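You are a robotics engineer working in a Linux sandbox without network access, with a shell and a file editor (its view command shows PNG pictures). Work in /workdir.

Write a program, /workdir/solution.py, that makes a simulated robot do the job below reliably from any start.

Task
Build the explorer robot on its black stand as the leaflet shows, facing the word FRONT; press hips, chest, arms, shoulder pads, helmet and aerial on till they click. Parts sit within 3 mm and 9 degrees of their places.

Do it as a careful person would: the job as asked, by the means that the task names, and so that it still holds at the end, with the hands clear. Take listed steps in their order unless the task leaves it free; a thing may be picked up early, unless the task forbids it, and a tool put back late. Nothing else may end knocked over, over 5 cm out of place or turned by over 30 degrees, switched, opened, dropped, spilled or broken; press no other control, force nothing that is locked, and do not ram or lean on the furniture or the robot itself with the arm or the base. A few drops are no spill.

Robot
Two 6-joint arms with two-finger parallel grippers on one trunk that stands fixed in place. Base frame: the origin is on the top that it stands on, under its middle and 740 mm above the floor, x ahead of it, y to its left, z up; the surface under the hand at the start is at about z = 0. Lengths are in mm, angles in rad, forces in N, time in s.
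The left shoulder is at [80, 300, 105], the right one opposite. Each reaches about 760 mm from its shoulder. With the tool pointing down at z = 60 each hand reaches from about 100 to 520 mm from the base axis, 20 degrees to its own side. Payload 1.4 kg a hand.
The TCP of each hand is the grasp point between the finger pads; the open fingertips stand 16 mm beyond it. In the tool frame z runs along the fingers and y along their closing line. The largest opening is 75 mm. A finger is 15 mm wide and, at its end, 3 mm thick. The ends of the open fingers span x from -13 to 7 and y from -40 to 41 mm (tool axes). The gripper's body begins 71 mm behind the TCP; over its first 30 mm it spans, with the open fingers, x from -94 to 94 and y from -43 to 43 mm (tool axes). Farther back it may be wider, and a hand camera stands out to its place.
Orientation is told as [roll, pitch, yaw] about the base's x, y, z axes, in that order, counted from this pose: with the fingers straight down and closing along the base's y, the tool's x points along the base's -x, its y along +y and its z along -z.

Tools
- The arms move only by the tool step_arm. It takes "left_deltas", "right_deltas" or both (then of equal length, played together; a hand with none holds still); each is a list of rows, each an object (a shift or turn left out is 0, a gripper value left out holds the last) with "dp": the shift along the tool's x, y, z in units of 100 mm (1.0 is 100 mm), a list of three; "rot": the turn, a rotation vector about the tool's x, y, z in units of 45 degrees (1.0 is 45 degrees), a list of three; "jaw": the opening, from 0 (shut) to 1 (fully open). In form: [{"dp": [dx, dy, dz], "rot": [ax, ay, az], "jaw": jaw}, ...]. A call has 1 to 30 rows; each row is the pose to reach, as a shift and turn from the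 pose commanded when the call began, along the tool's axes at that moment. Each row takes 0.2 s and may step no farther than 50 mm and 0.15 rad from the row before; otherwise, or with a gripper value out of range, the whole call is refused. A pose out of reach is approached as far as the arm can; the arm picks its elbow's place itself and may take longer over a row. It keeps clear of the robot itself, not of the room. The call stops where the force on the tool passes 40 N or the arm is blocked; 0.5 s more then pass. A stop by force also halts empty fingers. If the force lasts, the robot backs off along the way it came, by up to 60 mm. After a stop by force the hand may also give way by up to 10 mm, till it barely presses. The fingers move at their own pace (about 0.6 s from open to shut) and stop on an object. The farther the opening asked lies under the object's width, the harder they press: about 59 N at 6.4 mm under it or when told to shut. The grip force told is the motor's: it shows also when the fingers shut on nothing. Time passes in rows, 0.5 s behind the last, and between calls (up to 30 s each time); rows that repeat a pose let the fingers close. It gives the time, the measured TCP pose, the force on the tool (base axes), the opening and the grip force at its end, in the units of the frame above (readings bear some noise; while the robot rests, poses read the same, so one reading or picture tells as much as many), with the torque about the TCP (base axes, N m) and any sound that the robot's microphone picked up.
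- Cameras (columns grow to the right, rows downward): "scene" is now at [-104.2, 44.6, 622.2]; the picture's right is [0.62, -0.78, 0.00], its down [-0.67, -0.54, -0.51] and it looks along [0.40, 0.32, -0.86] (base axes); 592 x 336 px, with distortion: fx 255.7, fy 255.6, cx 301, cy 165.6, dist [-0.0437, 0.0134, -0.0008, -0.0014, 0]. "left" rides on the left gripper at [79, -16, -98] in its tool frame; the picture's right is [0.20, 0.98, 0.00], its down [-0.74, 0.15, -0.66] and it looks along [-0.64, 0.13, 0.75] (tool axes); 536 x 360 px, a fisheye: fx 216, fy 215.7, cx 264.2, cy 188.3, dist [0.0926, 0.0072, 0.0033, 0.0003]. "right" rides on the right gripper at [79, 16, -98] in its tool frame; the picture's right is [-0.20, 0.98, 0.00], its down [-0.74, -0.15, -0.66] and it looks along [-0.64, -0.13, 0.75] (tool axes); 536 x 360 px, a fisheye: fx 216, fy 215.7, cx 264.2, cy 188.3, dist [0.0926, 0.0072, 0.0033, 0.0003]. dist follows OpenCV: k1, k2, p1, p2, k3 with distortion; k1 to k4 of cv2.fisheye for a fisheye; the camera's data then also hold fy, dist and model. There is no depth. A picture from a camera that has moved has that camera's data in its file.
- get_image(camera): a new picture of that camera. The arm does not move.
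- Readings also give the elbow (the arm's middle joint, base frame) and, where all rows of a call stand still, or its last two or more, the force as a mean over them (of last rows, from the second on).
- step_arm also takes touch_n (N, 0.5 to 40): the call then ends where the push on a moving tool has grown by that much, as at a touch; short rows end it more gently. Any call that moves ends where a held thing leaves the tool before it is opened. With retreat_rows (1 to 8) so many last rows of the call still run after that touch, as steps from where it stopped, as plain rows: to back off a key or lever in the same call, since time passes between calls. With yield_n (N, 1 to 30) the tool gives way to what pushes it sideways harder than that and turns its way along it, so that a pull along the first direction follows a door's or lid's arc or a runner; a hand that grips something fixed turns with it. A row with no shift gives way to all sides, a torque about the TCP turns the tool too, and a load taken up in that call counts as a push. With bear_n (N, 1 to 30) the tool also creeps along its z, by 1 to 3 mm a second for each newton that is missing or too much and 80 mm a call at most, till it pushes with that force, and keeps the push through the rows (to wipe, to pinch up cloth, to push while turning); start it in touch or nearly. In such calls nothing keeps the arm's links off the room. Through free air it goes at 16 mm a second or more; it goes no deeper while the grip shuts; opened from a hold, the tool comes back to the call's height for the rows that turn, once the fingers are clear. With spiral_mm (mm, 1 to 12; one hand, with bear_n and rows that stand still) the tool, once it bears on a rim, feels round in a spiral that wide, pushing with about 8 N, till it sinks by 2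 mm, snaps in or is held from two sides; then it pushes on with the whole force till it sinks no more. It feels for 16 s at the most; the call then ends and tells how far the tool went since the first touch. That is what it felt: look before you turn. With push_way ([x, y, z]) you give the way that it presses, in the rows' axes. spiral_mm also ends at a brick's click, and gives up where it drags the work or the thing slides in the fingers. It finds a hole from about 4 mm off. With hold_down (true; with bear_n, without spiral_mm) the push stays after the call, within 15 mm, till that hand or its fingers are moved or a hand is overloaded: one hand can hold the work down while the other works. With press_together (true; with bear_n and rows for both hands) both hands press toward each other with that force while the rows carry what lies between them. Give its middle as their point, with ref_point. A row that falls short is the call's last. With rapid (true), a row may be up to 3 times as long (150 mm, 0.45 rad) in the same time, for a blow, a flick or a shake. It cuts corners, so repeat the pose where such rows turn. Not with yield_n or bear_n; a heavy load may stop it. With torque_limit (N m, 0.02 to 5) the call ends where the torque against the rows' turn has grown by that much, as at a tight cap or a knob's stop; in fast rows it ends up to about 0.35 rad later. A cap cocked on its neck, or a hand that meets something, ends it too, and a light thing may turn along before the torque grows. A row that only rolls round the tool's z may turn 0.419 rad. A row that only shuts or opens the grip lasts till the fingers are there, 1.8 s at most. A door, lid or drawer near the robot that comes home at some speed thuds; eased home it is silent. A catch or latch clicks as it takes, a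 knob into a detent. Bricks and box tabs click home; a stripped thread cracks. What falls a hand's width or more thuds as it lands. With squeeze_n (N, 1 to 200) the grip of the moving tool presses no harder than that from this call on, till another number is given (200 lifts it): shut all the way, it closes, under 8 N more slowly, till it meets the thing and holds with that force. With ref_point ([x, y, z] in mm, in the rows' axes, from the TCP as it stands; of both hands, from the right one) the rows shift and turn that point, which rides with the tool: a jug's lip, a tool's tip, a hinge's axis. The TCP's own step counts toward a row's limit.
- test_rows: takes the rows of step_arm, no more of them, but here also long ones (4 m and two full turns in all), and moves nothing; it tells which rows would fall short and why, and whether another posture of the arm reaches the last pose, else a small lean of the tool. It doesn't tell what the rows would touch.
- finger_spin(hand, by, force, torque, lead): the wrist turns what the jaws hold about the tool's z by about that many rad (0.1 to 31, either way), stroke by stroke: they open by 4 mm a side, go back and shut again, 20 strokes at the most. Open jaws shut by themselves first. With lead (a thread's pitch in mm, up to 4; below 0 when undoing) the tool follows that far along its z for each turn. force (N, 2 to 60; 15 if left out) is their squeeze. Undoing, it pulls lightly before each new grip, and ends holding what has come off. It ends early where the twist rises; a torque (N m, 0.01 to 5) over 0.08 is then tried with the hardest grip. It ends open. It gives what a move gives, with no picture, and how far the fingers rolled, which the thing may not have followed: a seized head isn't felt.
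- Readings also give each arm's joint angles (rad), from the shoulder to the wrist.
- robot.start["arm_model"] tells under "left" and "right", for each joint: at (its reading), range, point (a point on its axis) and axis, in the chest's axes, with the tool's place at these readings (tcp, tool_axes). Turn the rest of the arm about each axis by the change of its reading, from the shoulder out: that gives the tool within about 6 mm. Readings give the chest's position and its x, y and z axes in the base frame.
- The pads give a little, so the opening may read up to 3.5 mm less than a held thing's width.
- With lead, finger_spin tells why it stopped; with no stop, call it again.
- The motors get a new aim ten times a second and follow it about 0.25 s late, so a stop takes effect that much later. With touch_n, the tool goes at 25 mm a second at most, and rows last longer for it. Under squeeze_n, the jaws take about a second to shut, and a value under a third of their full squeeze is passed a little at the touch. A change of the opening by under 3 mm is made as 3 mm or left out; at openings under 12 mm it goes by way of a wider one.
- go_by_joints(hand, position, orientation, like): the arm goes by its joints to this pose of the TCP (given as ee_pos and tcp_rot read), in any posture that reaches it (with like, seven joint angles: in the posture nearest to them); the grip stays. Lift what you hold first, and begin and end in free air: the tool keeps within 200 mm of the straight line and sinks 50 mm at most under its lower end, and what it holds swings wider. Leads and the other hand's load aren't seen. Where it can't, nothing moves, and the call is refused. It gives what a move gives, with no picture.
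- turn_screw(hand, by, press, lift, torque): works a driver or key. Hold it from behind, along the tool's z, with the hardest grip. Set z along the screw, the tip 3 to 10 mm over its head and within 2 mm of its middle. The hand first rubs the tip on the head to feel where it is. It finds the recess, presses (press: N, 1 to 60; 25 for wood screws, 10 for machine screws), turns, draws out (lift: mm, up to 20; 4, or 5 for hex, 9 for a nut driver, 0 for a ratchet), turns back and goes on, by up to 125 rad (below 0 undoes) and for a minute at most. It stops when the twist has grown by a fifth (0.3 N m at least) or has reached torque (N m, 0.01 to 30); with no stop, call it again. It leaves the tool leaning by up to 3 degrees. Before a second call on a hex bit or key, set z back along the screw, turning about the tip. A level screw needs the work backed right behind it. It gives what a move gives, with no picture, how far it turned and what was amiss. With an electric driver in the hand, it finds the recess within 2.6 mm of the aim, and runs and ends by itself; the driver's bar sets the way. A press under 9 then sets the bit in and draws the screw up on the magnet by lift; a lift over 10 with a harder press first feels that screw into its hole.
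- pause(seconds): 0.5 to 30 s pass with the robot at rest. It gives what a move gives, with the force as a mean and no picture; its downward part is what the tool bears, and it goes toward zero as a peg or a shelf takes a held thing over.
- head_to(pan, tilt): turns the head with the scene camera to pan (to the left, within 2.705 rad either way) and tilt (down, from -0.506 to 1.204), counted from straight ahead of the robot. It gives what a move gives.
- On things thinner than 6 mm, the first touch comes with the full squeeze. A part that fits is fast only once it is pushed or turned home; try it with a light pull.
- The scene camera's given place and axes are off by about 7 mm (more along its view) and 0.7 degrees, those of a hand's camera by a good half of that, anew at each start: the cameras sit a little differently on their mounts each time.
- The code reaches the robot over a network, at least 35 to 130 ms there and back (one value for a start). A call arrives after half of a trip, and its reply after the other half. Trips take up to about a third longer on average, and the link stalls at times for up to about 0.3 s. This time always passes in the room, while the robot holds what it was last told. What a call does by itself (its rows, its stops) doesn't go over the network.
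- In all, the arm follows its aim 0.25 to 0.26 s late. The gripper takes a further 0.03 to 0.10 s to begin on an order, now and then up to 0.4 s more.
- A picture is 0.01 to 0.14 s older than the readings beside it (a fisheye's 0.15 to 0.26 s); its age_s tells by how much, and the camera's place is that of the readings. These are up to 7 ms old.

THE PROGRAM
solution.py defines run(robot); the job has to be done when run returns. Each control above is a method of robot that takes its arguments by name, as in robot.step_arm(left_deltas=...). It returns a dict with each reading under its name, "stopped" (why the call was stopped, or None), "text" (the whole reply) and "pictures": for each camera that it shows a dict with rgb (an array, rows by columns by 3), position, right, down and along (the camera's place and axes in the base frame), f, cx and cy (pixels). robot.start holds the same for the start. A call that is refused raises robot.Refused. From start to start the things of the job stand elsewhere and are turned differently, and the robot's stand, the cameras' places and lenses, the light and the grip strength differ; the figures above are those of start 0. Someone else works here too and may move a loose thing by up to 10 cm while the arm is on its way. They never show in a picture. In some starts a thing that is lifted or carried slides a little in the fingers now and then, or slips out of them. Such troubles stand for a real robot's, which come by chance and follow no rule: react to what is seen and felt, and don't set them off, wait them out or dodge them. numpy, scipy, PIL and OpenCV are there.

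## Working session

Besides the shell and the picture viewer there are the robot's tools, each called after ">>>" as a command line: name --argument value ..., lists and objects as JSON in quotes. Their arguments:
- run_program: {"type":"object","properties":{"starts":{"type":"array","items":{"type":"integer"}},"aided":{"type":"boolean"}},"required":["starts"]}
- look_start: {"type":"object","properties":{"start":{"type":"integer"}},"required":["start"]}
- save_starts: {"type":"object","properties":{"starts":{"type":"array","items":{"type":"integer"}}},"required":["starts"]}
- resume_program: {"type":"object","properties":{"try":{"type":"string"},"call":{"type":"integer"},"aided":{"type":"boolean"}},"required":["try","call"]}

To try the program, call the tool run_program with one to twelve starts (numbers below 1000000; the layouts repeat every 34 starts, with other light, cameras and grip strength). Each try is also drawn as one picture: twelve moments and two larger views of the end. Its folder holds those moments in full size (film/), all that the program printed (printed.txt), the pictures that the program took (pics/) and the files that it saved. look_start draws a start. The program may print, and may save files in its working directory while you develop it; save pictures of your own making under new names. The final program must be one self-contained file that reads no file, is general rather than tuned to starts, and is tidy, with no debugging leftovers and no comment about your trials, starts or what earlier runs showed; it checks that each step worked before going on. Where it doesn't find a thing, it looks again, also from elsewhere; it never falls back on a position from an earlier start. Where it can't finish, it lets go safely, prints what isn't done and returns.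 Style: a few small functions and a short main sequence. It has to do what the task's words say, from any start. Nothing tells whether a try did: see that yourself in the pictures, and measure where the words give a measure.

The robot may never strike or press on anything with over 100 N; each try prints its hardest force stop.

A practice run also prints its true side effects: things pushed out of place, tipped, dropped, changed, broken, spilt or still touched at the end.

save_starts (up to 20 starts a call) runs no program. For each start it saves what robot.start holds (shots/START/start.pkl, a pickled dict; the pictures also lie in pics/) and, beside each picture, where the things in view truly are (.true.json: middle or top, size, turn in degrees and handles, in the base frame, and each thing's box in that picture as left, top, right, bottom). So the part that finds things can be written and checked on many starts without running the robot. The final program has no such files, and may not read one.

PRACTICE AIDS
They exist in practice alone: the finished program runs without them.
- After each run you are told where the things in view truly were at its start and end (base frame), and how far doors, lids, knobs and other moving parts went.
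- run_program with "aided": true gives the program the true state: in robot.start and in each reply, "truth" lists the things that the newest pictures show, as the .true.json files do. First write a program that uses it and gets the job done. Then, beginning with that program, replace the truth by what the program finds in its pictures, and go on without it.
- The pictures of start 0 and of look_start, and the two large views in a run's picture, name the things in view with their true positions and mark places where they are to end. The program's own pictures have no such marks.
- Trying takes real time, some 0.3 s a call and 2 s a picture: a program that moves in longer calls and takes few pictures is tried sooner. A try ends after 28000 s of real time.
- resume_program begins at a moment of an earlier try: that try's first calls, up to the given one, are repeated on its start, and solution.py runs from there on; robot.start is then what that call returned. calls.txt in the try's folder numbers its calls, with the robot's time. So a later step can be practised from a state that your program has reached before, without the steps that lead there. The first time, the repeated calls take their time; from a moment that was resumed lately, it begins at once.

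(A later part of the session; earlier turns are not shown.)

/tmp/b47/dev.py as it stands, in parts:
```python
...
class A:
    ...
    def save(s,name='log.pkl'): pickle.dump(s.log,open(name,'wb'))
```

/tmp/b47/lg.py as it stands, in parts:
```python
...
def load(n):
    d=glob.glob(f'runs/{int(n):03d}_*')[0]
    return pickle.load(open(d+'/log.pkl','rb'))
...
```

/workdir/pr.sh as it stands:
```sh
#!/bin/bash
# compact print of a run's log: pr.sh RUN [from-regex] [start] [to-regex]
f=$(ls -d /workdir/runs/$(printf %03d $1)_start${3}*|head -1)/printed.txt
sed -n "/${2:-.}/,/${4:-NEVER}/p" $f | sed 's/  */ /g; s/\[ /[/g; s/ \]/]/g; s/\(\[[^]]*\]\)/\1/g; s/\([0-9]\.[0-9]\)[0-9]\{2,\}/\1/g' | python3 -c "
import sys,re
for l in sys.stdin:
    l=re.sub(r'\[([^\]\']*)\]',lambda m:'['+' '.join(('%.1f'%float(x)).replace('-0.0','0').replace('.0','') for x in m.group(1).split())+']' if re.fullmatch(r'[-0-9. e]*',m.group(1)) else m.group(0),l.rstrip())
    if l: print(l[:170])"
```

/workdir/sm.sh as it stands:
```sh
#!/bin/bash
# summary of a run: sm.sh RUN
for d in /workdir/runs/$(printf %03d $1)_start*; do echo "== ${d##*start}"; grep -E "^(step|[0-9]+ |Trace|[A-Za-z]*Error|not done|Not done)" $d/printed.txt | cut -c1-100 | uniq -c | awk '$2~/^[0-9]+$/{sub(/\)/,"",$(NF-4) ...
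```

View /workdir/runs/054_start20/film.png

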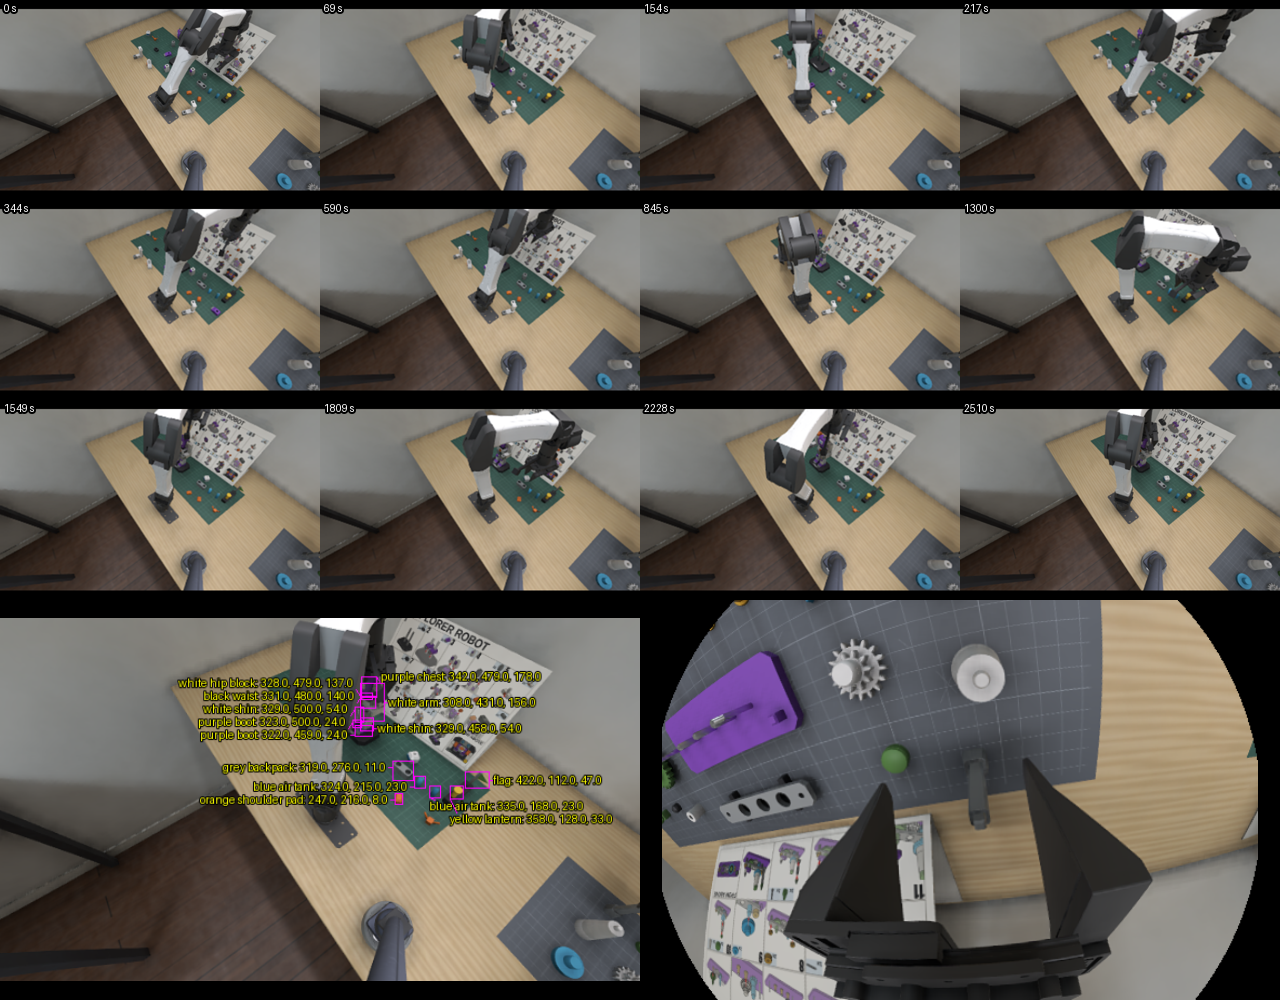

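View /workdir/runs/054_start21/film.png

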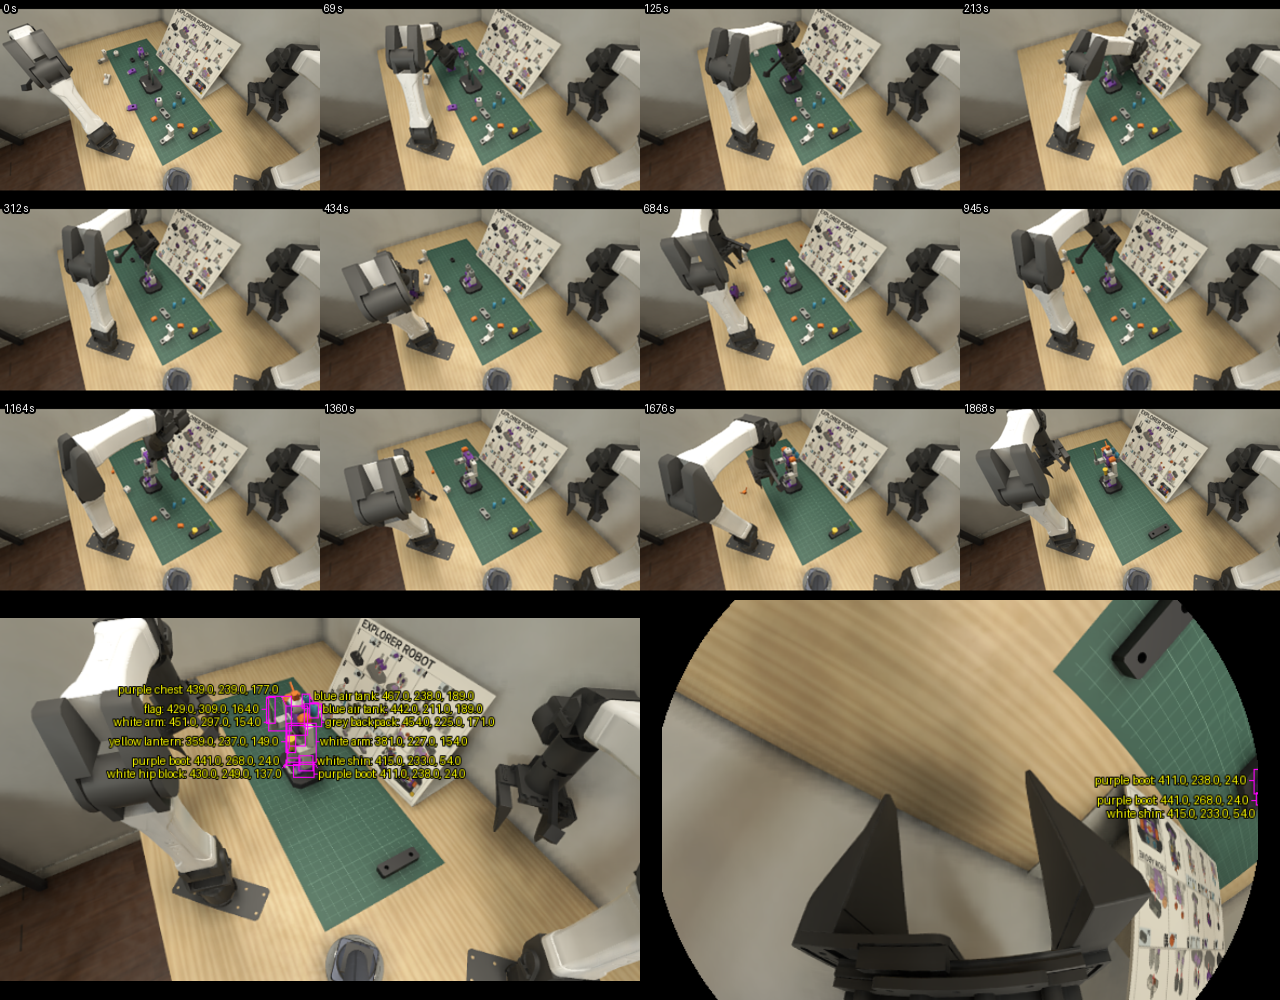

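```bash
cd /workdir && ./sm.sh 54; ./pr.sh 54 "^9 " 20 "^step 13" | head -150
```

```text
== 20
0:26 1:75 
    step 2: stopped in row 6 (left hand): the held thing left the tool; the commanded pose is now the me
2:174 3:223 4:273 5:291 6:310 7:368 8:386 9:415 10:444 
    step 11: there is no way to press the left arm x10
11:705 
    step 12: stopped in row 2 (left hand): the arm was blocked; the commanded pose is now the measured o x2
12:932 
    step 13: the shoulder pad cannot be brought to its place x10

== 21
0:26 1:44 2:64 3:82 4:125 5:145 6:164 7:277 
    step 8: the aerial is out of reach
8:419 9:453 10:483 11:584 12:611 13:649 14:669 15:688 16:707 17:729 
    step 18: the figure is not where it was
18:802 19:823 
9 right arm (call 415) wall 795 cpu 390
 plan 4.0 w 18 lean 32.0
 seen right arm 0.23 [0.7 0.5 0 0 0 1]
 short [0.6 1 0.3]
 gripped -1.0 share 0.33 in hand [-1.2 1 0.8 -0.2 -0.5 0.2]
 H 0.3 238.2
 S 0.33 246.0 [-0.4 -0.5 -0.4] at [-1.9 -3.5 22] rot [0 3.1 0.2]
 H 0.36 177.4
 S 0.3 336.1 [0 -0.3 0.1] at [0.2 -3.8 4] rot [-0.5 2.7 0.4]
 engaged [-2.5 -0.9 -3.8] [-2.4 -1.4 -11.1] [-1.6 -1.1 0.4]
 H 0.32 90.5
 S 0.28 377.5 [0.1 0.4 0.2] at [-1.2 -0.9 -10.7] rot [-3.1 0.7 0.2]
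 down [-0.4 -0.2 1.3] [1.6 0.7 0.7] rot [-0.7 0.5 0.2]
 mounted 0.35 [0 0 -2.6 0 -0.2 -1.9]
 poke 1.63 -0.77 [-0.4 -1.3 4.1]
 poke [0.3 -1.5 1.2]
 press 19 [-1 5.9 16.2] 3 0
10 left arm (call 444) wall 826 cpu 393
 plan 2.7 w 35 lean 16.0
 seen left arm 0.29 [0.1 -0.5 0 0 0 -0.3]
 short [1.4 -0.9 -1.3]
 short [1.4 -1.1 -0.6]
 gripped -1.9 share 0.3 in hand [-1.1 0.1 2.2 -0.5 0.3 -0.8]
 H 0.3 226.2
 seen left arm 0.28 [0.7 2 0 0 0 0.9]
 plan 12.2 w 18 lean 40.0
 seen left arm 0.21 [0.6 -1.1 0 0 0 -1.5]
 short [-0.3 -0.6 -1.5]
 short [-0.7 -0.5 -1.3]
 gripped -1.0 share 0.3 in hand [0 0.2 1 0.1 -0.6 0.3]
 H 0.31 227.4
 S 0.4 88.9 [-0.2 0.1 0.2] at [0.2 -1.3 20.9] rot [-0.1 -3.6 -0.2]
 H 0.32 227.4
 WHOLE 0.4 76.3 [0 0.1 0.8]
 S 0.29 429.5 [0.2 0.6 0.2] at [1.1 -3.3 6.8] rot [-0.5 -3.7 -0.4]
 engaged [-1.4 -0.6 -0.7] [-0.2 -0.7 -7.2] [-0.3 -2.3 1.3]
 H 0.34 217.6
 WHOLE 0.32 66.4 [0 0.1 0.3]
 S 0.29 421.9 [0 -0.1 -0.1] at [-0.1 -0.3 -7] rot [-5.2 -4.5 -0.2]
 down [1.1 0.1 1.5] [0.5 -1.1 2.9] rot [0.5 -0.7 -0.1]
 mounted 0.29 [0.5 0.2 1.7 0.1 -0.1 1.9]
step 11: there is no way to press the left arm
found 23 missing [] []
step 11: there is no way to press the left arm
found 23 missing [] [('shoulder pad', 238.0, 215.0, [0.0, -0.0, 1.0]), ('shoulder pad', 222.0, 279.0, [-0.0, 0.0, 1.0])]
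step 11: there is no way to press the left arm
found 23 missing [] []
step 11: there is no way to press the left arm
found 23 missing [] []
step 11: there is no way to press the left arm
found 23 missing [] [('shoulder pad', 222.0, 279.0, [-0.0, -0.0, 1.0]), ('shoulder pad', 238.0, 215.0, [0.0, -0.0, 1.0])]
step 11: there is no way to press the left arm
found 23 missing [] []
step 11: there is no way to press the left arm
found 23 missing [] []
step 11: there is no way to press the left arm
found 23 missing [] [('shoulder pad', 222.0, 279.0, [-0.0, 0.0, 1.0]), ('shoulder pad', 237.0, 215.0, [0.0, -0.0, 1.0])]
step 11: there is no way to press the left arm
found 23 missing [] []
step 11: there is no way to press the left arm
11 shoulder pad (call 705) wall 1175 cpu 520
 plan 5.6 w 28 lean 32.0
 seen shoulder pad 0.38 [0 0.4 0 0 0 -0.6]
 short [0.9 1 -1.6]
 short [-0.7 0.4 -1.6]
 gripped -1.1 share 0.36 in hand [-0.2 0.3 -0.1 -0.4 0 -1.1]
 H 0.5 66.1
 S 0.36 242.9 [0.1 -0.7 -0.5] at [-2.1 -1 22.4] rot [-0.2 -0.1 -0.3]
 H 0.49 66.1
 S 0.33 305.7 [0 0.1 0.3] at [-1.1 -2.6 6.2] rot [-0.4 -0.4 -0.1]
 engaged [-1 -0.2 -3.9] [-1.4 -1.2 -9] [-1.4 -2.4 1.5]
 H 0.46 64.1
 S 0.33 308.6 [-0.2 0.2 -0.2] at [-0.3 -0.5 -8.6] rot [-3.5 -3 -0.4]
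 down [1.2 0.2 2] [2 0.7 2] rot [0.3 -0.8 0]
 press 45 [-4.6 13.3 34.7] 4 0
 mounted 0.45 [0.2 0 -0.2 0 0 0]
 plan 2.5 w 28 lean 40.0
 seen shoulder pad 0.44 [0.2 -0.2 0 0 0.2 -0.7]
 short [-2.8 0.8 0.5]
 short [-0.3 1.8 0.5]
 gripped -1.1 share 0.45 in hand [-0.2 0.2 1.3 0.5 0.3 -1.2]
step 12: stopped in row 2 (left hand): the arm was blocked; the commanded pose is now the measured one
found 23 missing [] []
 plan 8.0 w 28 lean 60.0
 seen shoulder pad 0.29 [-0.6 7.4 0.2 -0.5 0.1 -8.1]
 plan 7.4 w 28 lean 23.46
 seen shoulder pad 0.29 [0.6 -7.3 -0.1 0.1 -0.2 6.5]
 plan 7.9 w 28 lean 63.52
 seen shoulder pad 0.31 [0.5 0.8 0.1 -0.3 -0.3 0.1]
 short [-0.4 3 -1.1]
 short [-0.7 1.3 1.7]
 gripped -0.9 share 0.0 in hand [-0.9 -0.2 0.3 1 1.4 -0.2]
step 12: stopped in row 2 (left hand): the arm was blocked; the commanded pose is now the measured one
found 23 missing [] [('shoulder pad', 237.0, 215.0, [0.0, -0.0, 1.0])]
 plan 12.1 w 28 lean 28.0
 seen shoulder pad 0.43 [0 0.4 0 -0.2 0.5 -0.9]
 short [1 1.2 3.7]
 short [-1 0.5 2.6]
 gripped -0.9 share 0.5 in hand [-0.9 0.3 -2.1 1.4 0.9 -1.1]
 press 45 [-5.2 12.4 32.8] 4 0
 plan 12.1 w 28 lean 28.0
 seen shoulder pad 0.4 [0.6 -1.4 -0.1 -0.4 0.1 -0.8]
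 short [1 1.7 0.1]
 short [-1.4 0.5 -0.3]
 gripped -0.9 share 0.49 in hand [-0.1 0.3 0.4 0 2 0.9]
 press 45 [-5.3 12.6 33.4] 4 1
 plan 4.5 w 38 lean 20.0
 seen chest 0.11 [0 -0.7 -0.2 0.3 0.5 -0.1]
 short [-1.3 6.3 -2.9]
 short [-2 6.5 -2.6]
 gripped -0.8 share 0.24 in hand [-3.9 1.8 5.4 -3.6 0.5 0.3]
 press 45 [-5.4 -0.1 30.5] 5 1
 plan 12.1 w 28 lean 28.0
 seen shoulder pad 0.4 [0.5 -0.1 0 -0.3 0.6 -1.1]
 short [-1.2 2 -0.5]
 short [-1.2 0.4 1]
 gripped -1.1 share 0.51 in hand [-0.3 0.2 -0.6 1.2 1.7 -0.3]
 press 45 [-5 12.1 33.6] 5 1
 plan 12.1 w 28 lean 28.0
 seen shoulder pad 0.42 [0.5 0 0 -0.2 0.2 -1]
 short [-0.8 2 0.6]
 short [-0.6 1.6 0.1]
 gripped -1.1 share 0.48 in hand [-1.1 0.3 1 0.9 1.5 0.4]
 press 45 [-5.5 11.7 33.6] 5 1
12 shoulder pad (call 932) wall 1432 cpu 559
step 13: the shoulder pad cannot be brought to its place
```

>>> save_starts --starts '[22,23,24,25,26,27,28,29,30,31,32,33]'

```text
shots/22: start.pkl, pics/000_scene.true.json, pics/000_right.true.json, pics/000_left.true.json
shots/23: start.pkl, pics/000_scene.true.json, pics/000_right.true.json, pics/000_left.true.json
shots/24: start.pkl, pics/000_scene.true.json, pics/000_right.true.json, pics/000_left.true.json
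shots/25: start.pkl, pics/000_scene.true.json, pics/000_right.true.json, pics/000_left.true.json
shots/26: start.pkl, pics/000_scene.true.json, pics/000_right.true.json, pics/000_left.true.json
shots/27: start.pkl, pics/000_scene.true.json, pics/000_right.true.json, pics/000_left.true.json
shots/28: start.pkl, pics/000_scene.true.json, pics/000_right.true.json, pics/000_left.true.json
shots/29: start.pkl, pics/000_scene.true.json, pics/000_right.true.json, pics/000_left.true.json
shots/30: start.pkl, pics/000_scene.true.json, pics/000_right.true.json, pics/000_left.true.json
shots/31: start.pkl, pics/000_scene.true.json, pics/000_right.true.json, pics/000_left.true.json
shots/32: start.pkl, pics/000_scene.true.json, pics/000_right.true.json, pics/000_left.true.json
shots/33: start.pkl, pics/000_scene.true.json, pics/000_right.true.json, pics/000_left.true.json
```

```bash
cd /workdir && ls shots shots/22 shots/22/pics 2>/dev/null | head -60
```

```text
shots:
0
1
10
11
12
13
14
15
16
17
18
19
2
22
23
24
25
26
27
28
29
3
30
31
32
33
4
5
6
7
9

shots/22:
pics
start.pkl

shots/22/pics:
000_left.json
000_left.png
000_left.true.json
000_right.json
000_right.png
000_right.true.json
000_scene.json
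000_scene.png
000_scene.true.json
```

```bash
cd /workdir && python3 - <<'E'
import json,glob,pickle
import numpy as np
from PIL import Image
for n in [0,19]+list(range(22,34)):
    seen={}
    for c in ('scene','left','right'):
        t=json.load(open(f'shots/{n}/pics/000_{c}.true.json'))
        if n==22 and c=='scene': print(str(t)[:500])
        things=t if isinstance(t,list) else t.get('things',t)
        for x in things:
            seen.setdefault(x['name'],[]).append(x)
    s=pickle.load(open(f'shots/{n}/start.pkl','rb'))
    f=lambda k:[(tuple(np.round(x.get('centre',x.get('middle'))[:2]).astype(int).tolist()),x.get('yaw')) for x in seen.get(k,[])][:1]
    print(n,'stand',f('figure stand'),'flag',f('flag'),'lant',f('yellow lantern'),'helmet',f('white helmet'),'L',np.round(s['left_ee_pos']),'R',np.round(s['right_ee_pos']))
ims=[Image.open(f'shots/{n}/pics/000_scene.png') for n in range(22,34)]
W,H=ims[0].size
m=Image.new('RGB',(W*3,H*4))
for k,im in enumerate(ims): m.paste(im.resize((W,H)),(k%3*W,k//3*H))
m.save('v/a.png')
E
```

```text
0 stand [] flag [((236, -78), -135.0)] lant [((202, -21), -135.0)] helmet [] L [398. 294. 119.] R [ 299. -240.  127.]
19 stand [] flag [((236, -78), -135.0)] lant [((202, -21), -135.0)] helmet [] L [157. 538. 126.] R [ 298. -241.  126.]
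{'time_s': 0.0, 'things': [{'name': 'purple boot', 'centre': [383.0, 368.0, 8.0], 'size': [28.0, 52.0, 16.0], 'yaw': -119.0, 'tilt': 0, 'foot_top_z': [0.0, 16.0], 'box': [253, 126, 272, 141]}, {'name': 'white shin', 'centre': [500.0, 356.0, 22.0], 'size': [28.0, 37.0, 44.0], 'yaw': -121.0, 'tilt': 0, 'foot_top_z': [0.0, 44.0], 'box': [277, 96, 291, 114]}, {'name': 'grey thigh', 'centre': [609.0, 298.0, 18.0], 'size': [26.0, 26.0, 36.0], 'yaw': -174.0, 'tilt': 0, 'foot_top_z': [0.0, 36.0], 'box':
22 stand [] flag [((236, -78), -135.0)] lant [((202, -21), -135.0)] helmet [] L [397. 295. 119.] R [ 298. -242.  126.]
23 stand [] flag [((236, -78), -135.0)] lant [((202, -21), -135.0)] helmet [] L [398. 294. 119.] R [ 299. -242.  126.]
24 stand [] flag [((236, -78), -135.0)] lant [((202, -21), -135.0)] helmet [] L [398. 294. 119.] R [ 298. -240.  125.]
25 stand [] flag [((236, -78), -135.0)] lant [((202, -21), -135.0)] helmet [] L [398. 294. 120.] R [ 299. -242.  127.]
26 stand [] flag [((236, -78), -135.0)] lant [((202, -21), -135.0)] helmet [] L [398. 294. 114.] R [ 298. -241.  126.]
27 stand [] flag [((236, -78), -135.0)] lant [((202, -21), -135.0)] helmet [] L [398. 294. 120.] R [ 298. -239.  127.]
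28 stand [] flag [((236, -78), -135.0)] lant [((202, -21), -135.0)] helmet [] L [397. 294. 119.] R [ 299. -241.  126.]
29 stand [] flag [((236, -78), -135.0)] lant [((202, -21), -135.0)] helmet [] L [397. 294. 119.] R [ 299. -241.  126.]
30 stand [] flag [((236, -78), -135.0)] lant [((202, -21), -135.0)] helmet [] L [399. 294. 125.] R [ 299. -241.  126.]
31 stand [] flag [((236, -78), -135.0)] lant [((202, -21), -135.0)] helmet [] L [186. 629. 117.] R [ 299. -241.  126.]
32 stand [] flag [((236, -78), -135.0)] lant [((202, -21), -135.0)] helmet [] L [399. 295. 126.] R [ 299. -240.  126.]
33 stand [] flag [((236, -78), -135.0)] lant [((202, -21), -135.0)] helmet [] L [187. 630. 113.] R [ 299. -241.  126.]
```

View /workdir/v/a.png

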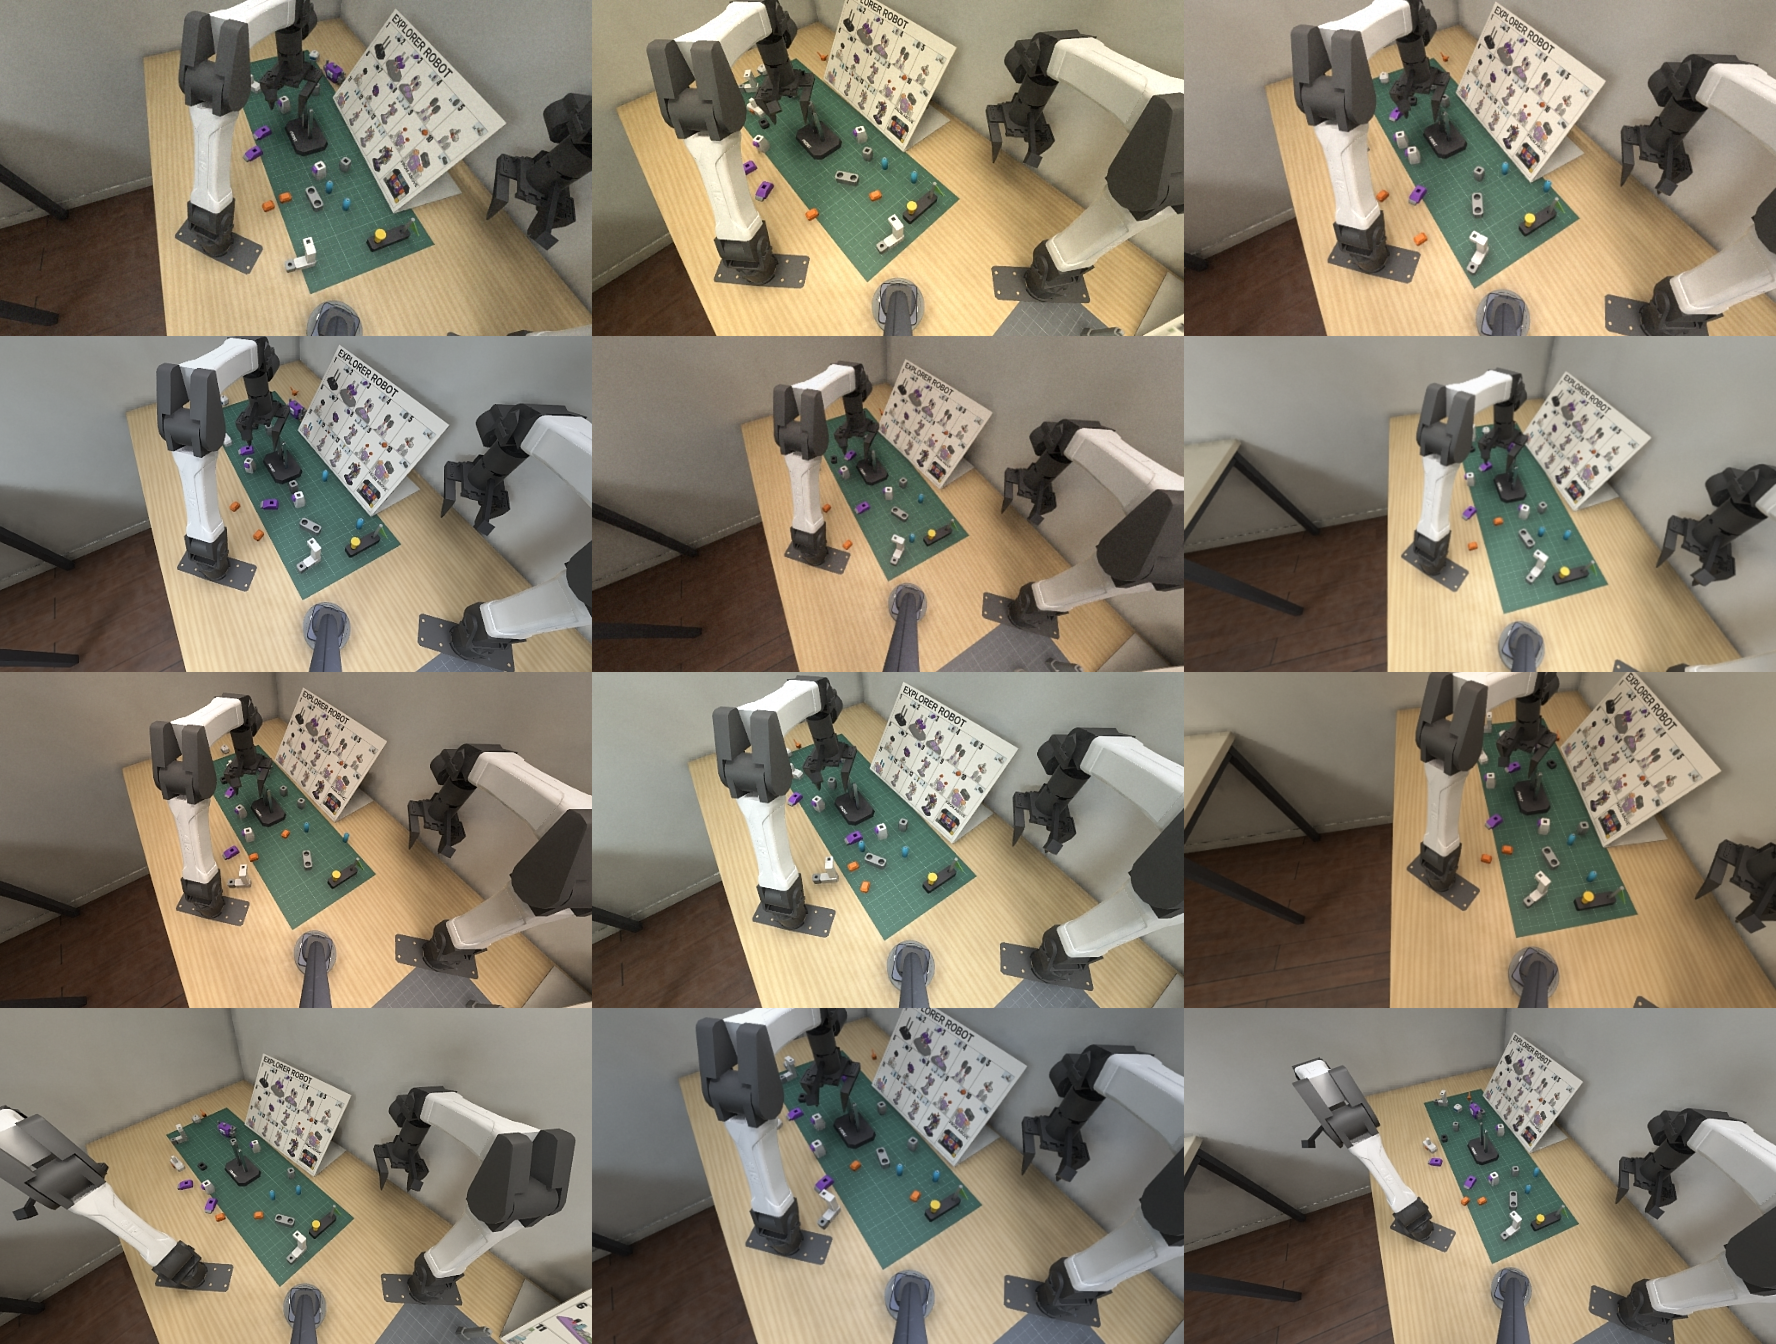

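```bash
cd /workdir && ./pr.sh 54 "^6 " 21 "^9 " | grep -v "^ H\|^ short"; ./pr.sh 54 "^10 " 21 "^13 " | grep -v "^ H\|^ short"; ./pr.sh 54 "^17 " 21 "^19 " | grep -v "^ short"
```

```text
6 hips (call 164) wall 251 cpu 88
 plan 4.1 w 32 lean 32.0
 other rest 0.13 0.13 [0 0 1]
 seen helmet 0.13 [-0.4 -0.2 0 0 0 0]
 gripped -0.5 share 0.24 in hand [0.4 -0.3 0.7 -0.6 0.2 -0.8]
 other rest 0.13 0.13 [0 0 1]
 seen helmet 0.13 [0.9 0 0 0 0 -0.4]
 plan 0.7 w 38 lean 32.0
 other rest 0.15 0.15 [0 0 1]
 seen chest 0.15 [-0.8 0.2 0 0 0 0.3]
 gripped -1.1 share 0.25 in hand [-0.8 -0.6 0.1 0.1 -0.1 -0.5]
 seen chest 0.18 [0.4 -1.6 0 0 0 2.3]
 STRAYS [0 -0.1 0.1 0 0 0]
found 23 missing [] [('aerial', 740.0, 277.0, [0.0, 0.0, 1.0])]
 crept [-0.7 -0.5 -0.2]
 pinch aerial 22.81 tilt 0.0 tip z 23.0 4.9 0.0 by 126.0 miss [-3.5 -0.5 -7.3]
found 23 missing [] [('aerial', 740.0, 276.0, [-0.0, -0.0, 1.0])]
found 23 missing [] [('aerial', 741.0, 276.0, [-0.0, -0.0, 1.0])]
 crept [0.9 0.5 4.7]
 pinch aerial 17.19 tilt -0.44 tip z 21.7 4.8 0.0 by 56.0 miss [3.5 0.1 17.5]
found 23 missing [] [('aerial', 741.0, 276.0, [-0.0, -0.0, 1.0])]
found 23 missing [] [('aerial', 741.0, 276.0, [-0.0, -0.0, 1.0])]
 crept [0.1 -1.7 1.4]
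 pinch aerial 19.22 tilt -0.44 tip z 21.7 4.8 0.8 by 56.0 miss [0.6 -1.2 4.4]
found 23 missing [] [('aerial', 741.0, 276.0, [-0.0, -0.0, 1.0])]
 plan 1.1 w 31.6 lean 28.0
 seen hips 0.17 [-0.4 -0.3 0 0 0 0.1]
 gripped -0.8 share 0.23 in hand [-0.1 -0.3 0.3 -0.8 0.3 0]
 S 0.21 91.0 [-0.1 0 0.3] at [-0.1 -1.7 20.1] rot [0 -0.2 -0.4]
 S 0.29 90.7 [0 0 0.2] at [2.2 -2.6 2.5] rot [-0.3 -0.5 0]
 engaged [-1.3 -0.1 -6.7] [-1.4 -0.3 -10.3] [-0.8 -0.3 1]
 S 0.28 89.6 [0 0 0.1] at [-0.7 0.2 -9.6] rot [-1.8 -1.1 0.1]
 down [0.4 0.5 1.2] [1.2 -0.2 1.2] rot [0.3 0.1 0.4]
 press 28 [0.2 0.1 20.7] 1 0
 mounted 0.38 [0.2 -0.3 0.2 0.1 0.1 0.3]
7 waist (call 277) wall 401 cpu 136
found 23 missing [] [('aerial', 741.0, 276.0, [-0.0, -0.0, 1.0])]
step 8: the aerial is out of reach
found 23 missing [] []
found 23 missing [] [('aerial', 740.0, 276.0, [-0.0, -0.0, 1.0])]
 crept [-0.5 0.7 -1.1]
 pinch aerial 17.15 tilt -0.29 tip z 22.26 5.0 0.0 by 56.0 miss [0.1 1.1 1.1]
found 23 missing [] [('aerial', 740.0, 281.0, [-0.0, -0.0, 1.0])]
found 23 missing [] [('aerial', 740.0, 281.0, [-0.0, -0.0, 1.0])]
 crept [-0.1 0.4 0.7]
 pinch aerial 14.98 tilt 0.0 tip z 20.0 7.7 0.0 by 126.0 miss [-1.5 0.2 -6.8]
found 23 missing [] [('aerial', 739.0, 281.0, [-0.0, -0.0, 1.0])]
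found 23 missing [] [('aerial', 739.0, 281.0, [-0.0, -0.0, 1.0])]
 crept [-1.2 -1.8 -0.4]
 pinch aerial 15.06 tilt -0.58 tip z 22.27 4.6 5.3 by 56.0 miss [-1.5 -0.9 -5.6]
 carried 5.3 15.9 [-0.8 -1.4 -0.2]
found 23 missing [] [('aerial', 690.0, 278.0, [-0.0, -0.0, 1.0])]
found 23 missing [] [('aerial', 690.0, 278.0, [-0.0, -0.0, 1.0])]
 crept [1.1 1.6 1.5]
 pinch aerial 7.12 tilt -0.27 tip z 13.45 5.7 3.8 by 126.0 miss [1.1 0.3 -1.5]
 carried 3.4 15.9 [0.6 -0.9 0.1]
found 23 missing [] [('aerial', 571.0, 327.0, [-0.0, -0.0, 1.0])]
 plan 1.8 w 16 lean 32.0
 seen aerial 0.24 [0 0.4 0 0 0 -0.2]
 gripped -0.4 share 0.27 in hand [-0.1 -0.2 -1.4 0.4 -0.1 -1.5]
 seen aerial 0.27 [2.8 -0.9 0 0 0 -0.5]
 plan 5.6 w 34 lean 32.0
 other rest 0.14 0.14 [0 0 1]
 seen waist 0.14 [-0.5 -0.3 0 0 0 0.5]
 gripped -1.3 share 0.23 in hand [-0.4 -0.3 1.3 0.2 0.1 0.3]
 S 0.34 163.0 [0.1 0.1 -0.1] at [0.1 0.1 19.8] rot [0 0.1 0.1]
 S 0.33 152.7 [0 -0.2 0.1] at [1.9 -1.6 4.2] rot [-0.4 -0.1 0.1]
 engaged [-0.8 -0.1 -6.5] [-0.5 -0.2 -13.2] [0 0.3 0.9]
 S 0.33 142.0 [0.1 0 -0.1] at [-0.3 -0.6 -13.5] rot [-2.7 -2.1 0.2]
 down [0.2 -0.5 0.1] [0.4 0.2 2.5] rot [-0.1 0.3 0]
 mounted 0.36 [0.2 0.1 -0.5 0 0.1 1.7]
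8 chest (call 419) wall 591 cpu 203
 plan 1.5 w 38 lean 24.0
 other rest 0.14 0.14 [0 0 1]
 seen chest 0.14 [0.6 0.4 0 0 0 0]
 gripped -0.8 share 0.2 in hand [-0.1 -0.4 0.2 -0.6 0.2 -1.1]
 WHOLE 0.36 74.6 [0 0 0.6]
 S 0.23 335.2 [0.1 0.1 0.5] at [1.5 -1.7 18.6] rot [-0.5 -0.4 -0.6]
 WHOLE 0.34 65.8 [0 -0.1 0.1]
 S 0.21 334.7 [0 0 0.1] at [1.6 -1.7 0.7] rot [-0.6 -0.7 -0.2]
 engaged [1.3 -2 -1.1] [1.2 -1.9 -1.2] [-2.5 0.1 4.7]
 WHOLE 0.33 64.8 [0 0 0.2]
 S 0.19 343.6 [-0.1 0 0.3] at [2.1 -2.3 0.3] rot [-0.9 -0.8 -0.2]
 engaged [1.2 -2.2 -1.3] [1.4 -1.9 -1.5] [-2.7 -0.6 3.6]
 WHOLE 0.29 67.1 [0 0 0.2]
 S 0.19 332.5 [0 0.1 0.2] at [1.1 -0.2 0.4] rot [-0.9 -0.7 -0.1]
 engaged [-0.3 0.1 -8.5] [-0.7 0.4 -9.1] [-1 1.8 2.1]
 WHOLE 0.28 65.0 [-0.1 0 -0.6]
 S 0.2 305.6 [0 0 -0.7] at [-0.2 0.4 -8.4] rot [-2.3 -1.3 0.6]
 down [0.4 0.6 1] [1.1 0.2 2.2] rot [0.3 0.5 0.3]
 press 28 [0 1.6 21.8] 2 0
 mounted 0.26 [0.1 -0.1 0 0.3 0.1 0.1]
9 right arm (call 453) wall 641 cpu 207
10 left arm (call 483) wall 676 cpu 211
 plan 1.0 w 35 lean 28.0
 seen left arm 0.23 [-0.1 1.2 0 0 0 1]
 gripped -1.6 share 0.27 in hand [1.3 -0.9 -0.5 0.4 0.4 -1.4]
 seen left arm 0.21 [-4.9 0.8 0 0 0 -1.5]
 plan 7.4 w 18 lean 44.0
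 other rest 0.06 0.06 [0 0 1]
 seen left arm 0.06 [0.4 1.7 0 0 0 5.9]
 gripped -0.9 share 0.19 in hand [-0.5 1 0.5 -2.4 0.5 -3.2]
 S 0.18 89.1 [0 0.1 -0.2] at [2.6 0.5 17] rot [-0.5 -4 -0.3]
 S 0.25 90.2 [-0.1 0.2 -0.1] at [2.9 -2.1 2.9] rot [-0.9 -3.9 -0.1]
 engaged [-2.5 2.1 -0.7] [-4.6 1.5 -1.3] [-1.9 0.1 3.8]
 S 0.28 88.9 [-0.1 0.1 0.2] at [2.9 -2.5 4] rot [-0.7 -3.3 -0.1]
 engaged [-2.4 2.2 -0.8] [-3.6 2.2 -1.1] [-2.6 -0.3 3.4]
 S 0.31 96.8 [-0.1 0.1 0.2] at [0.9 -1.1 4.6] rot [-0.6 -3.2 -0.1]
 engaged [-3.3 3.8 -1] [-4.3 3.6 -1.4] [-2.6 -0.9 4.4]
 S 0.32 90.9 [0 0.1 0.1] at [3.5 -2.8 5.1] rot [-0.4 -3.3 0]
 engaged [-0.3 4.1 -0.7] [-2.3 4.3 -1.1] [-1.7 0.6 3.1]
 S 0.27 96.2 [0 0.1 0.2] at [1.7 -2 5.3] rot [-0.4 -3.2 -0.1]
 engaged [-2.8 0.8 -1.3] [-3.8 0.6 -1.6] [-2.3 -0.7 3.3]
 S 0.32 86.3 [0 0.1 -0.1] at [3.5 -4.2 3.7] rot [-1 -3.4 -0.3]
 engaged [-0.7 -0.1 -0.9] [-3.2 -1.2 -4.2] [-1 1.5 2.6]
 S 0.27 94.1 [0 0 -0.2] at [-4.3 -1.9 -3.8] rot [-4 -1.6 0.3]
 S 0.27 89.2 [0.1 0 0.9] at [0.3 1.8 4.5] rot [-0.3 -3.2 -0.2]
 engaged [-3.9 7.1 -1.1] [-4.2 6.6 -1.4] [-2.3 -0.8 4.1]
 S 0.28 87.2 [0 0 -0.3] at [3 0.5 5] rot [-0.3 -3.4 -0.2]
 engaged [-1.4 5.4 -1.2] [-3 5.3 -1.4] [-1.9 -0.6 1.9]
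 S 0.24 88.8 [0 0 0.4] at [-0.1 0.9 5.2] rot [-0.5 -3.2 0]
 engaged [-3.9 1.7 -1] [-4.2 1.7 -1.6] [-2.4 0.8 3.8]
 S 0.3 93.8 [0 0 -0.4] at [3.3 -1.9 4.5] rot [-0.5 -3.4 0.5]
 engaged [0 4.5 -1] [-3 3.7 -1.3] [-2.2 -0.1 3]
 S 0.27 92.6 [-0.1 0.1 -0.4] at [1.6 -2.7 5.3] rot [-0.1 -3.2 -0.2]
 engaged [-2.9 -1 -4.6] [-3.7 -1.5 -5.3] [-3.2 -1.1 4.3]
 S 0.26 92.1 [0 0 0.1] at [-4.4 -2 -4.8] rot [-4.5 -1.6 0.5]
 down [-3.1 -1.7 16.6] [-1 -1.2 8.3] rot [2 1.5 0.2]
 mounted 0.28 [0.7 -0.4 0.2 -0.2 -0.2 0]
 poke 3.93 -0.72 [1.5 1.7 3.9]
 poke [0.8 0.3 -0.1]
 press 28 [-7.5 -4.9 20.7] 4 0
11 shoulder pad (call 584) wall 832 cpu 222
 plan 6.5 w 28 lean 32.0
 seen shoulder pad 0.31 [0.5 0.8 0 0 0 0.3]
 gripped -1.0 share 0.26 in hand [0 -0.2 -1 0.1 0.3 -1.4]
 S 0.15 252.9 [0.4 -0.5 -0.5] at [1.5 -0.7 17.9] rot [-0.5 0.1 -0.3]
 S 0.2 317.2 [-0.3 -0.4 0] at [1.6 -1.9 4.3] rot [-0.3 0 -0.1]
 engaged [0.3 1.1 -6] [0.5 0.9 -9.6] [-0.9 -0.3 0.4]
 S 0.21 327.2 [-0.1 -0.4 -0.3] at [-0.4 -0.6 -9.6] rot [-2.8 -1.2 -0.1]
 down [-0.8 -1.1 1] [1.7 -0.7 2.2] rot [-0.1 0.3 0.3]
 press 28 [6.2 7.4 20.2] 5 0
 mounted 0.44 [-0.2 0.2 -0.8 0 0 -2.3]
12 shoulder pad (call 611) wall 874 cpu 226
 plan 1.8 w 20 lean 24.0
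 seen shoulder pad 0.26 [-0.1 0.1 0 0 0 0.2]
 gripped -1.4 share 0.25 in hand [1.1 -0.5 -0.1 -0.2 0.3 -0.3]
 seen shoulder pad 0.22 [1.5 -0.3 0 0 0 0]
 plan 6.7 w 28 lean 40.0
 seen shoulder pad 0.3 [-1.4 1.6 0 0 0 -0.2]
 gripped -1.0 share 0.35 in hand [0.6 -0.1 0.1 -1.5 0.1 -1.8]
 S 0.23 174.3 [-0.1 0.2 -0.4] at [1.4 4.4 19] rot [0 -0.7 -0.5]
 S 0.26 126.5 [-0.1 0.2 0.3] at [2.8 -1.3 4.6] rot [0 -0.7 0]
 engaged [-0.4 1.2 -2.4] [0.5 0.6 -9.4] [-1.4 0.3 1]
 S 0.27 127.9 [0 0 -0.2] at [-0.1 0 -9.4] rot [-3.5 -0.7 0.2]
 down [-0.5 -0.2 1.1] [0.3 -0.7 2.5] rot [-0.3 0.3 0.3]
 press 24 [-5.6 -5.7 17.9] 6 0
 mounted 0.21 [0.2 -0.1 0 0 0.1 1.9]
13 backpack (call 649) wall 933 cpu 231
17 aerial (call 729) wall 1064 cpu 250
 plan 9.0 w 16 lean 48.0
 seen aerial 0.25 [-1 -0.8 0 0 0 -0.1]
 gripped -0.8 share 0.2 in hand [-0.8 -0.2 -0.7 -1.8 -0.3 -0.8]
 H 0.29 74.5
 WHOLE 0.07 115.7 [0.2 -0.2 1.5]
 S 0.2 446.4 [-1.3 -2.9 -0.5] at [-0.8 -1 17.1] rot [0.1 -0.9 0.1]
 H 0.28 74.5
 WHOLE 0.05 126.2 [0 0 0.3]
step 18: the figure is not where it was
found 23 missing [] []
 plan 12.6 w 16 lean 44.0
 seen aerial 0.31 [0.5 0.5 0 0 0 -0.2]
 gripped -0.8 share 0.22 in hand [-2.4 -0.2 -0.7 -1.8 -0.4 0]
 H 0.3 76.8
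 S 0.22 117.4 [0.1 -0.1 0.2] at [2.1 1.6 18.9] rot [0.3 -0.8 -0.6]
 H 0.3 76.8
 S 0.14 119.3 [0.2 -0.1 -0.1] at [0.6 -1 4.2] rot [-0.1 -0.6 -0.1]
 engaged [-3.1 0 -3.8] [-3.8 -1 -7.2] [-1.7 0.1 2.2]
 H 0.27 76.8
 S 0.17 94.8 [0.1 0 0.6] at [-2.7 -0.5 -7] rot [-2.8 -1 0.1]
 down [-1.1 0.1 1] [2.1 -0.9 2.7] rot [0.1 0.3 0]
 press 24 [0.9 1 18.5] 8 0
 mounted 0.31 [0 0.1 0.2 0 0 0.1]
18 lantern (call 802) wall 1170 cpu 274
 plan -0.3 w 22 lean 30.95
 seen lantern 0.26 [-0.5 0.2 0.1 -0.6 0.2 11.4]
 rod 0.41 [0.5 -0.8 -0.2 -0.7 -0.5 -0.3] [0 0 0] [0 0 1]
 gripped -1.5 share 0.29 in hand [0 -0.7 0 -1.9 0.8 -3.7]
 H 0.24 87.4
 WHOLE 0.05 164.6 [0 0 0.1]
 S 0.22 839.6 [0.6 2.6 0] at [2.7 3.2 18.6] rot [-0.1 0 -0.3]
 H 0.27 88.4
 S 0.18 148.4 [-0.1 -0.1 0] at [1.8 -2.6 5.4] rot [-0.4 -0.2 -0.2]
 engaged [-0.4 0.4 -6.6] [-0.3 -0.7 -15.4] [-0.9 1.3 0.3]
 H 0.24 86.4
 S 0.21 156.6 [0 0 -0.1] at [0.4 -0.2 -15.4] rot [-4 -2.8 -0.3]
 down [-0.2 -0.4 0.6] [0.7 0.1 0.9] rot [0 0.1 -0.3]
 mounted 0.35 [0 0.2 0.2 -0.2 0 -1]
19 flag (call 823) wall 1200 cpu 277
```

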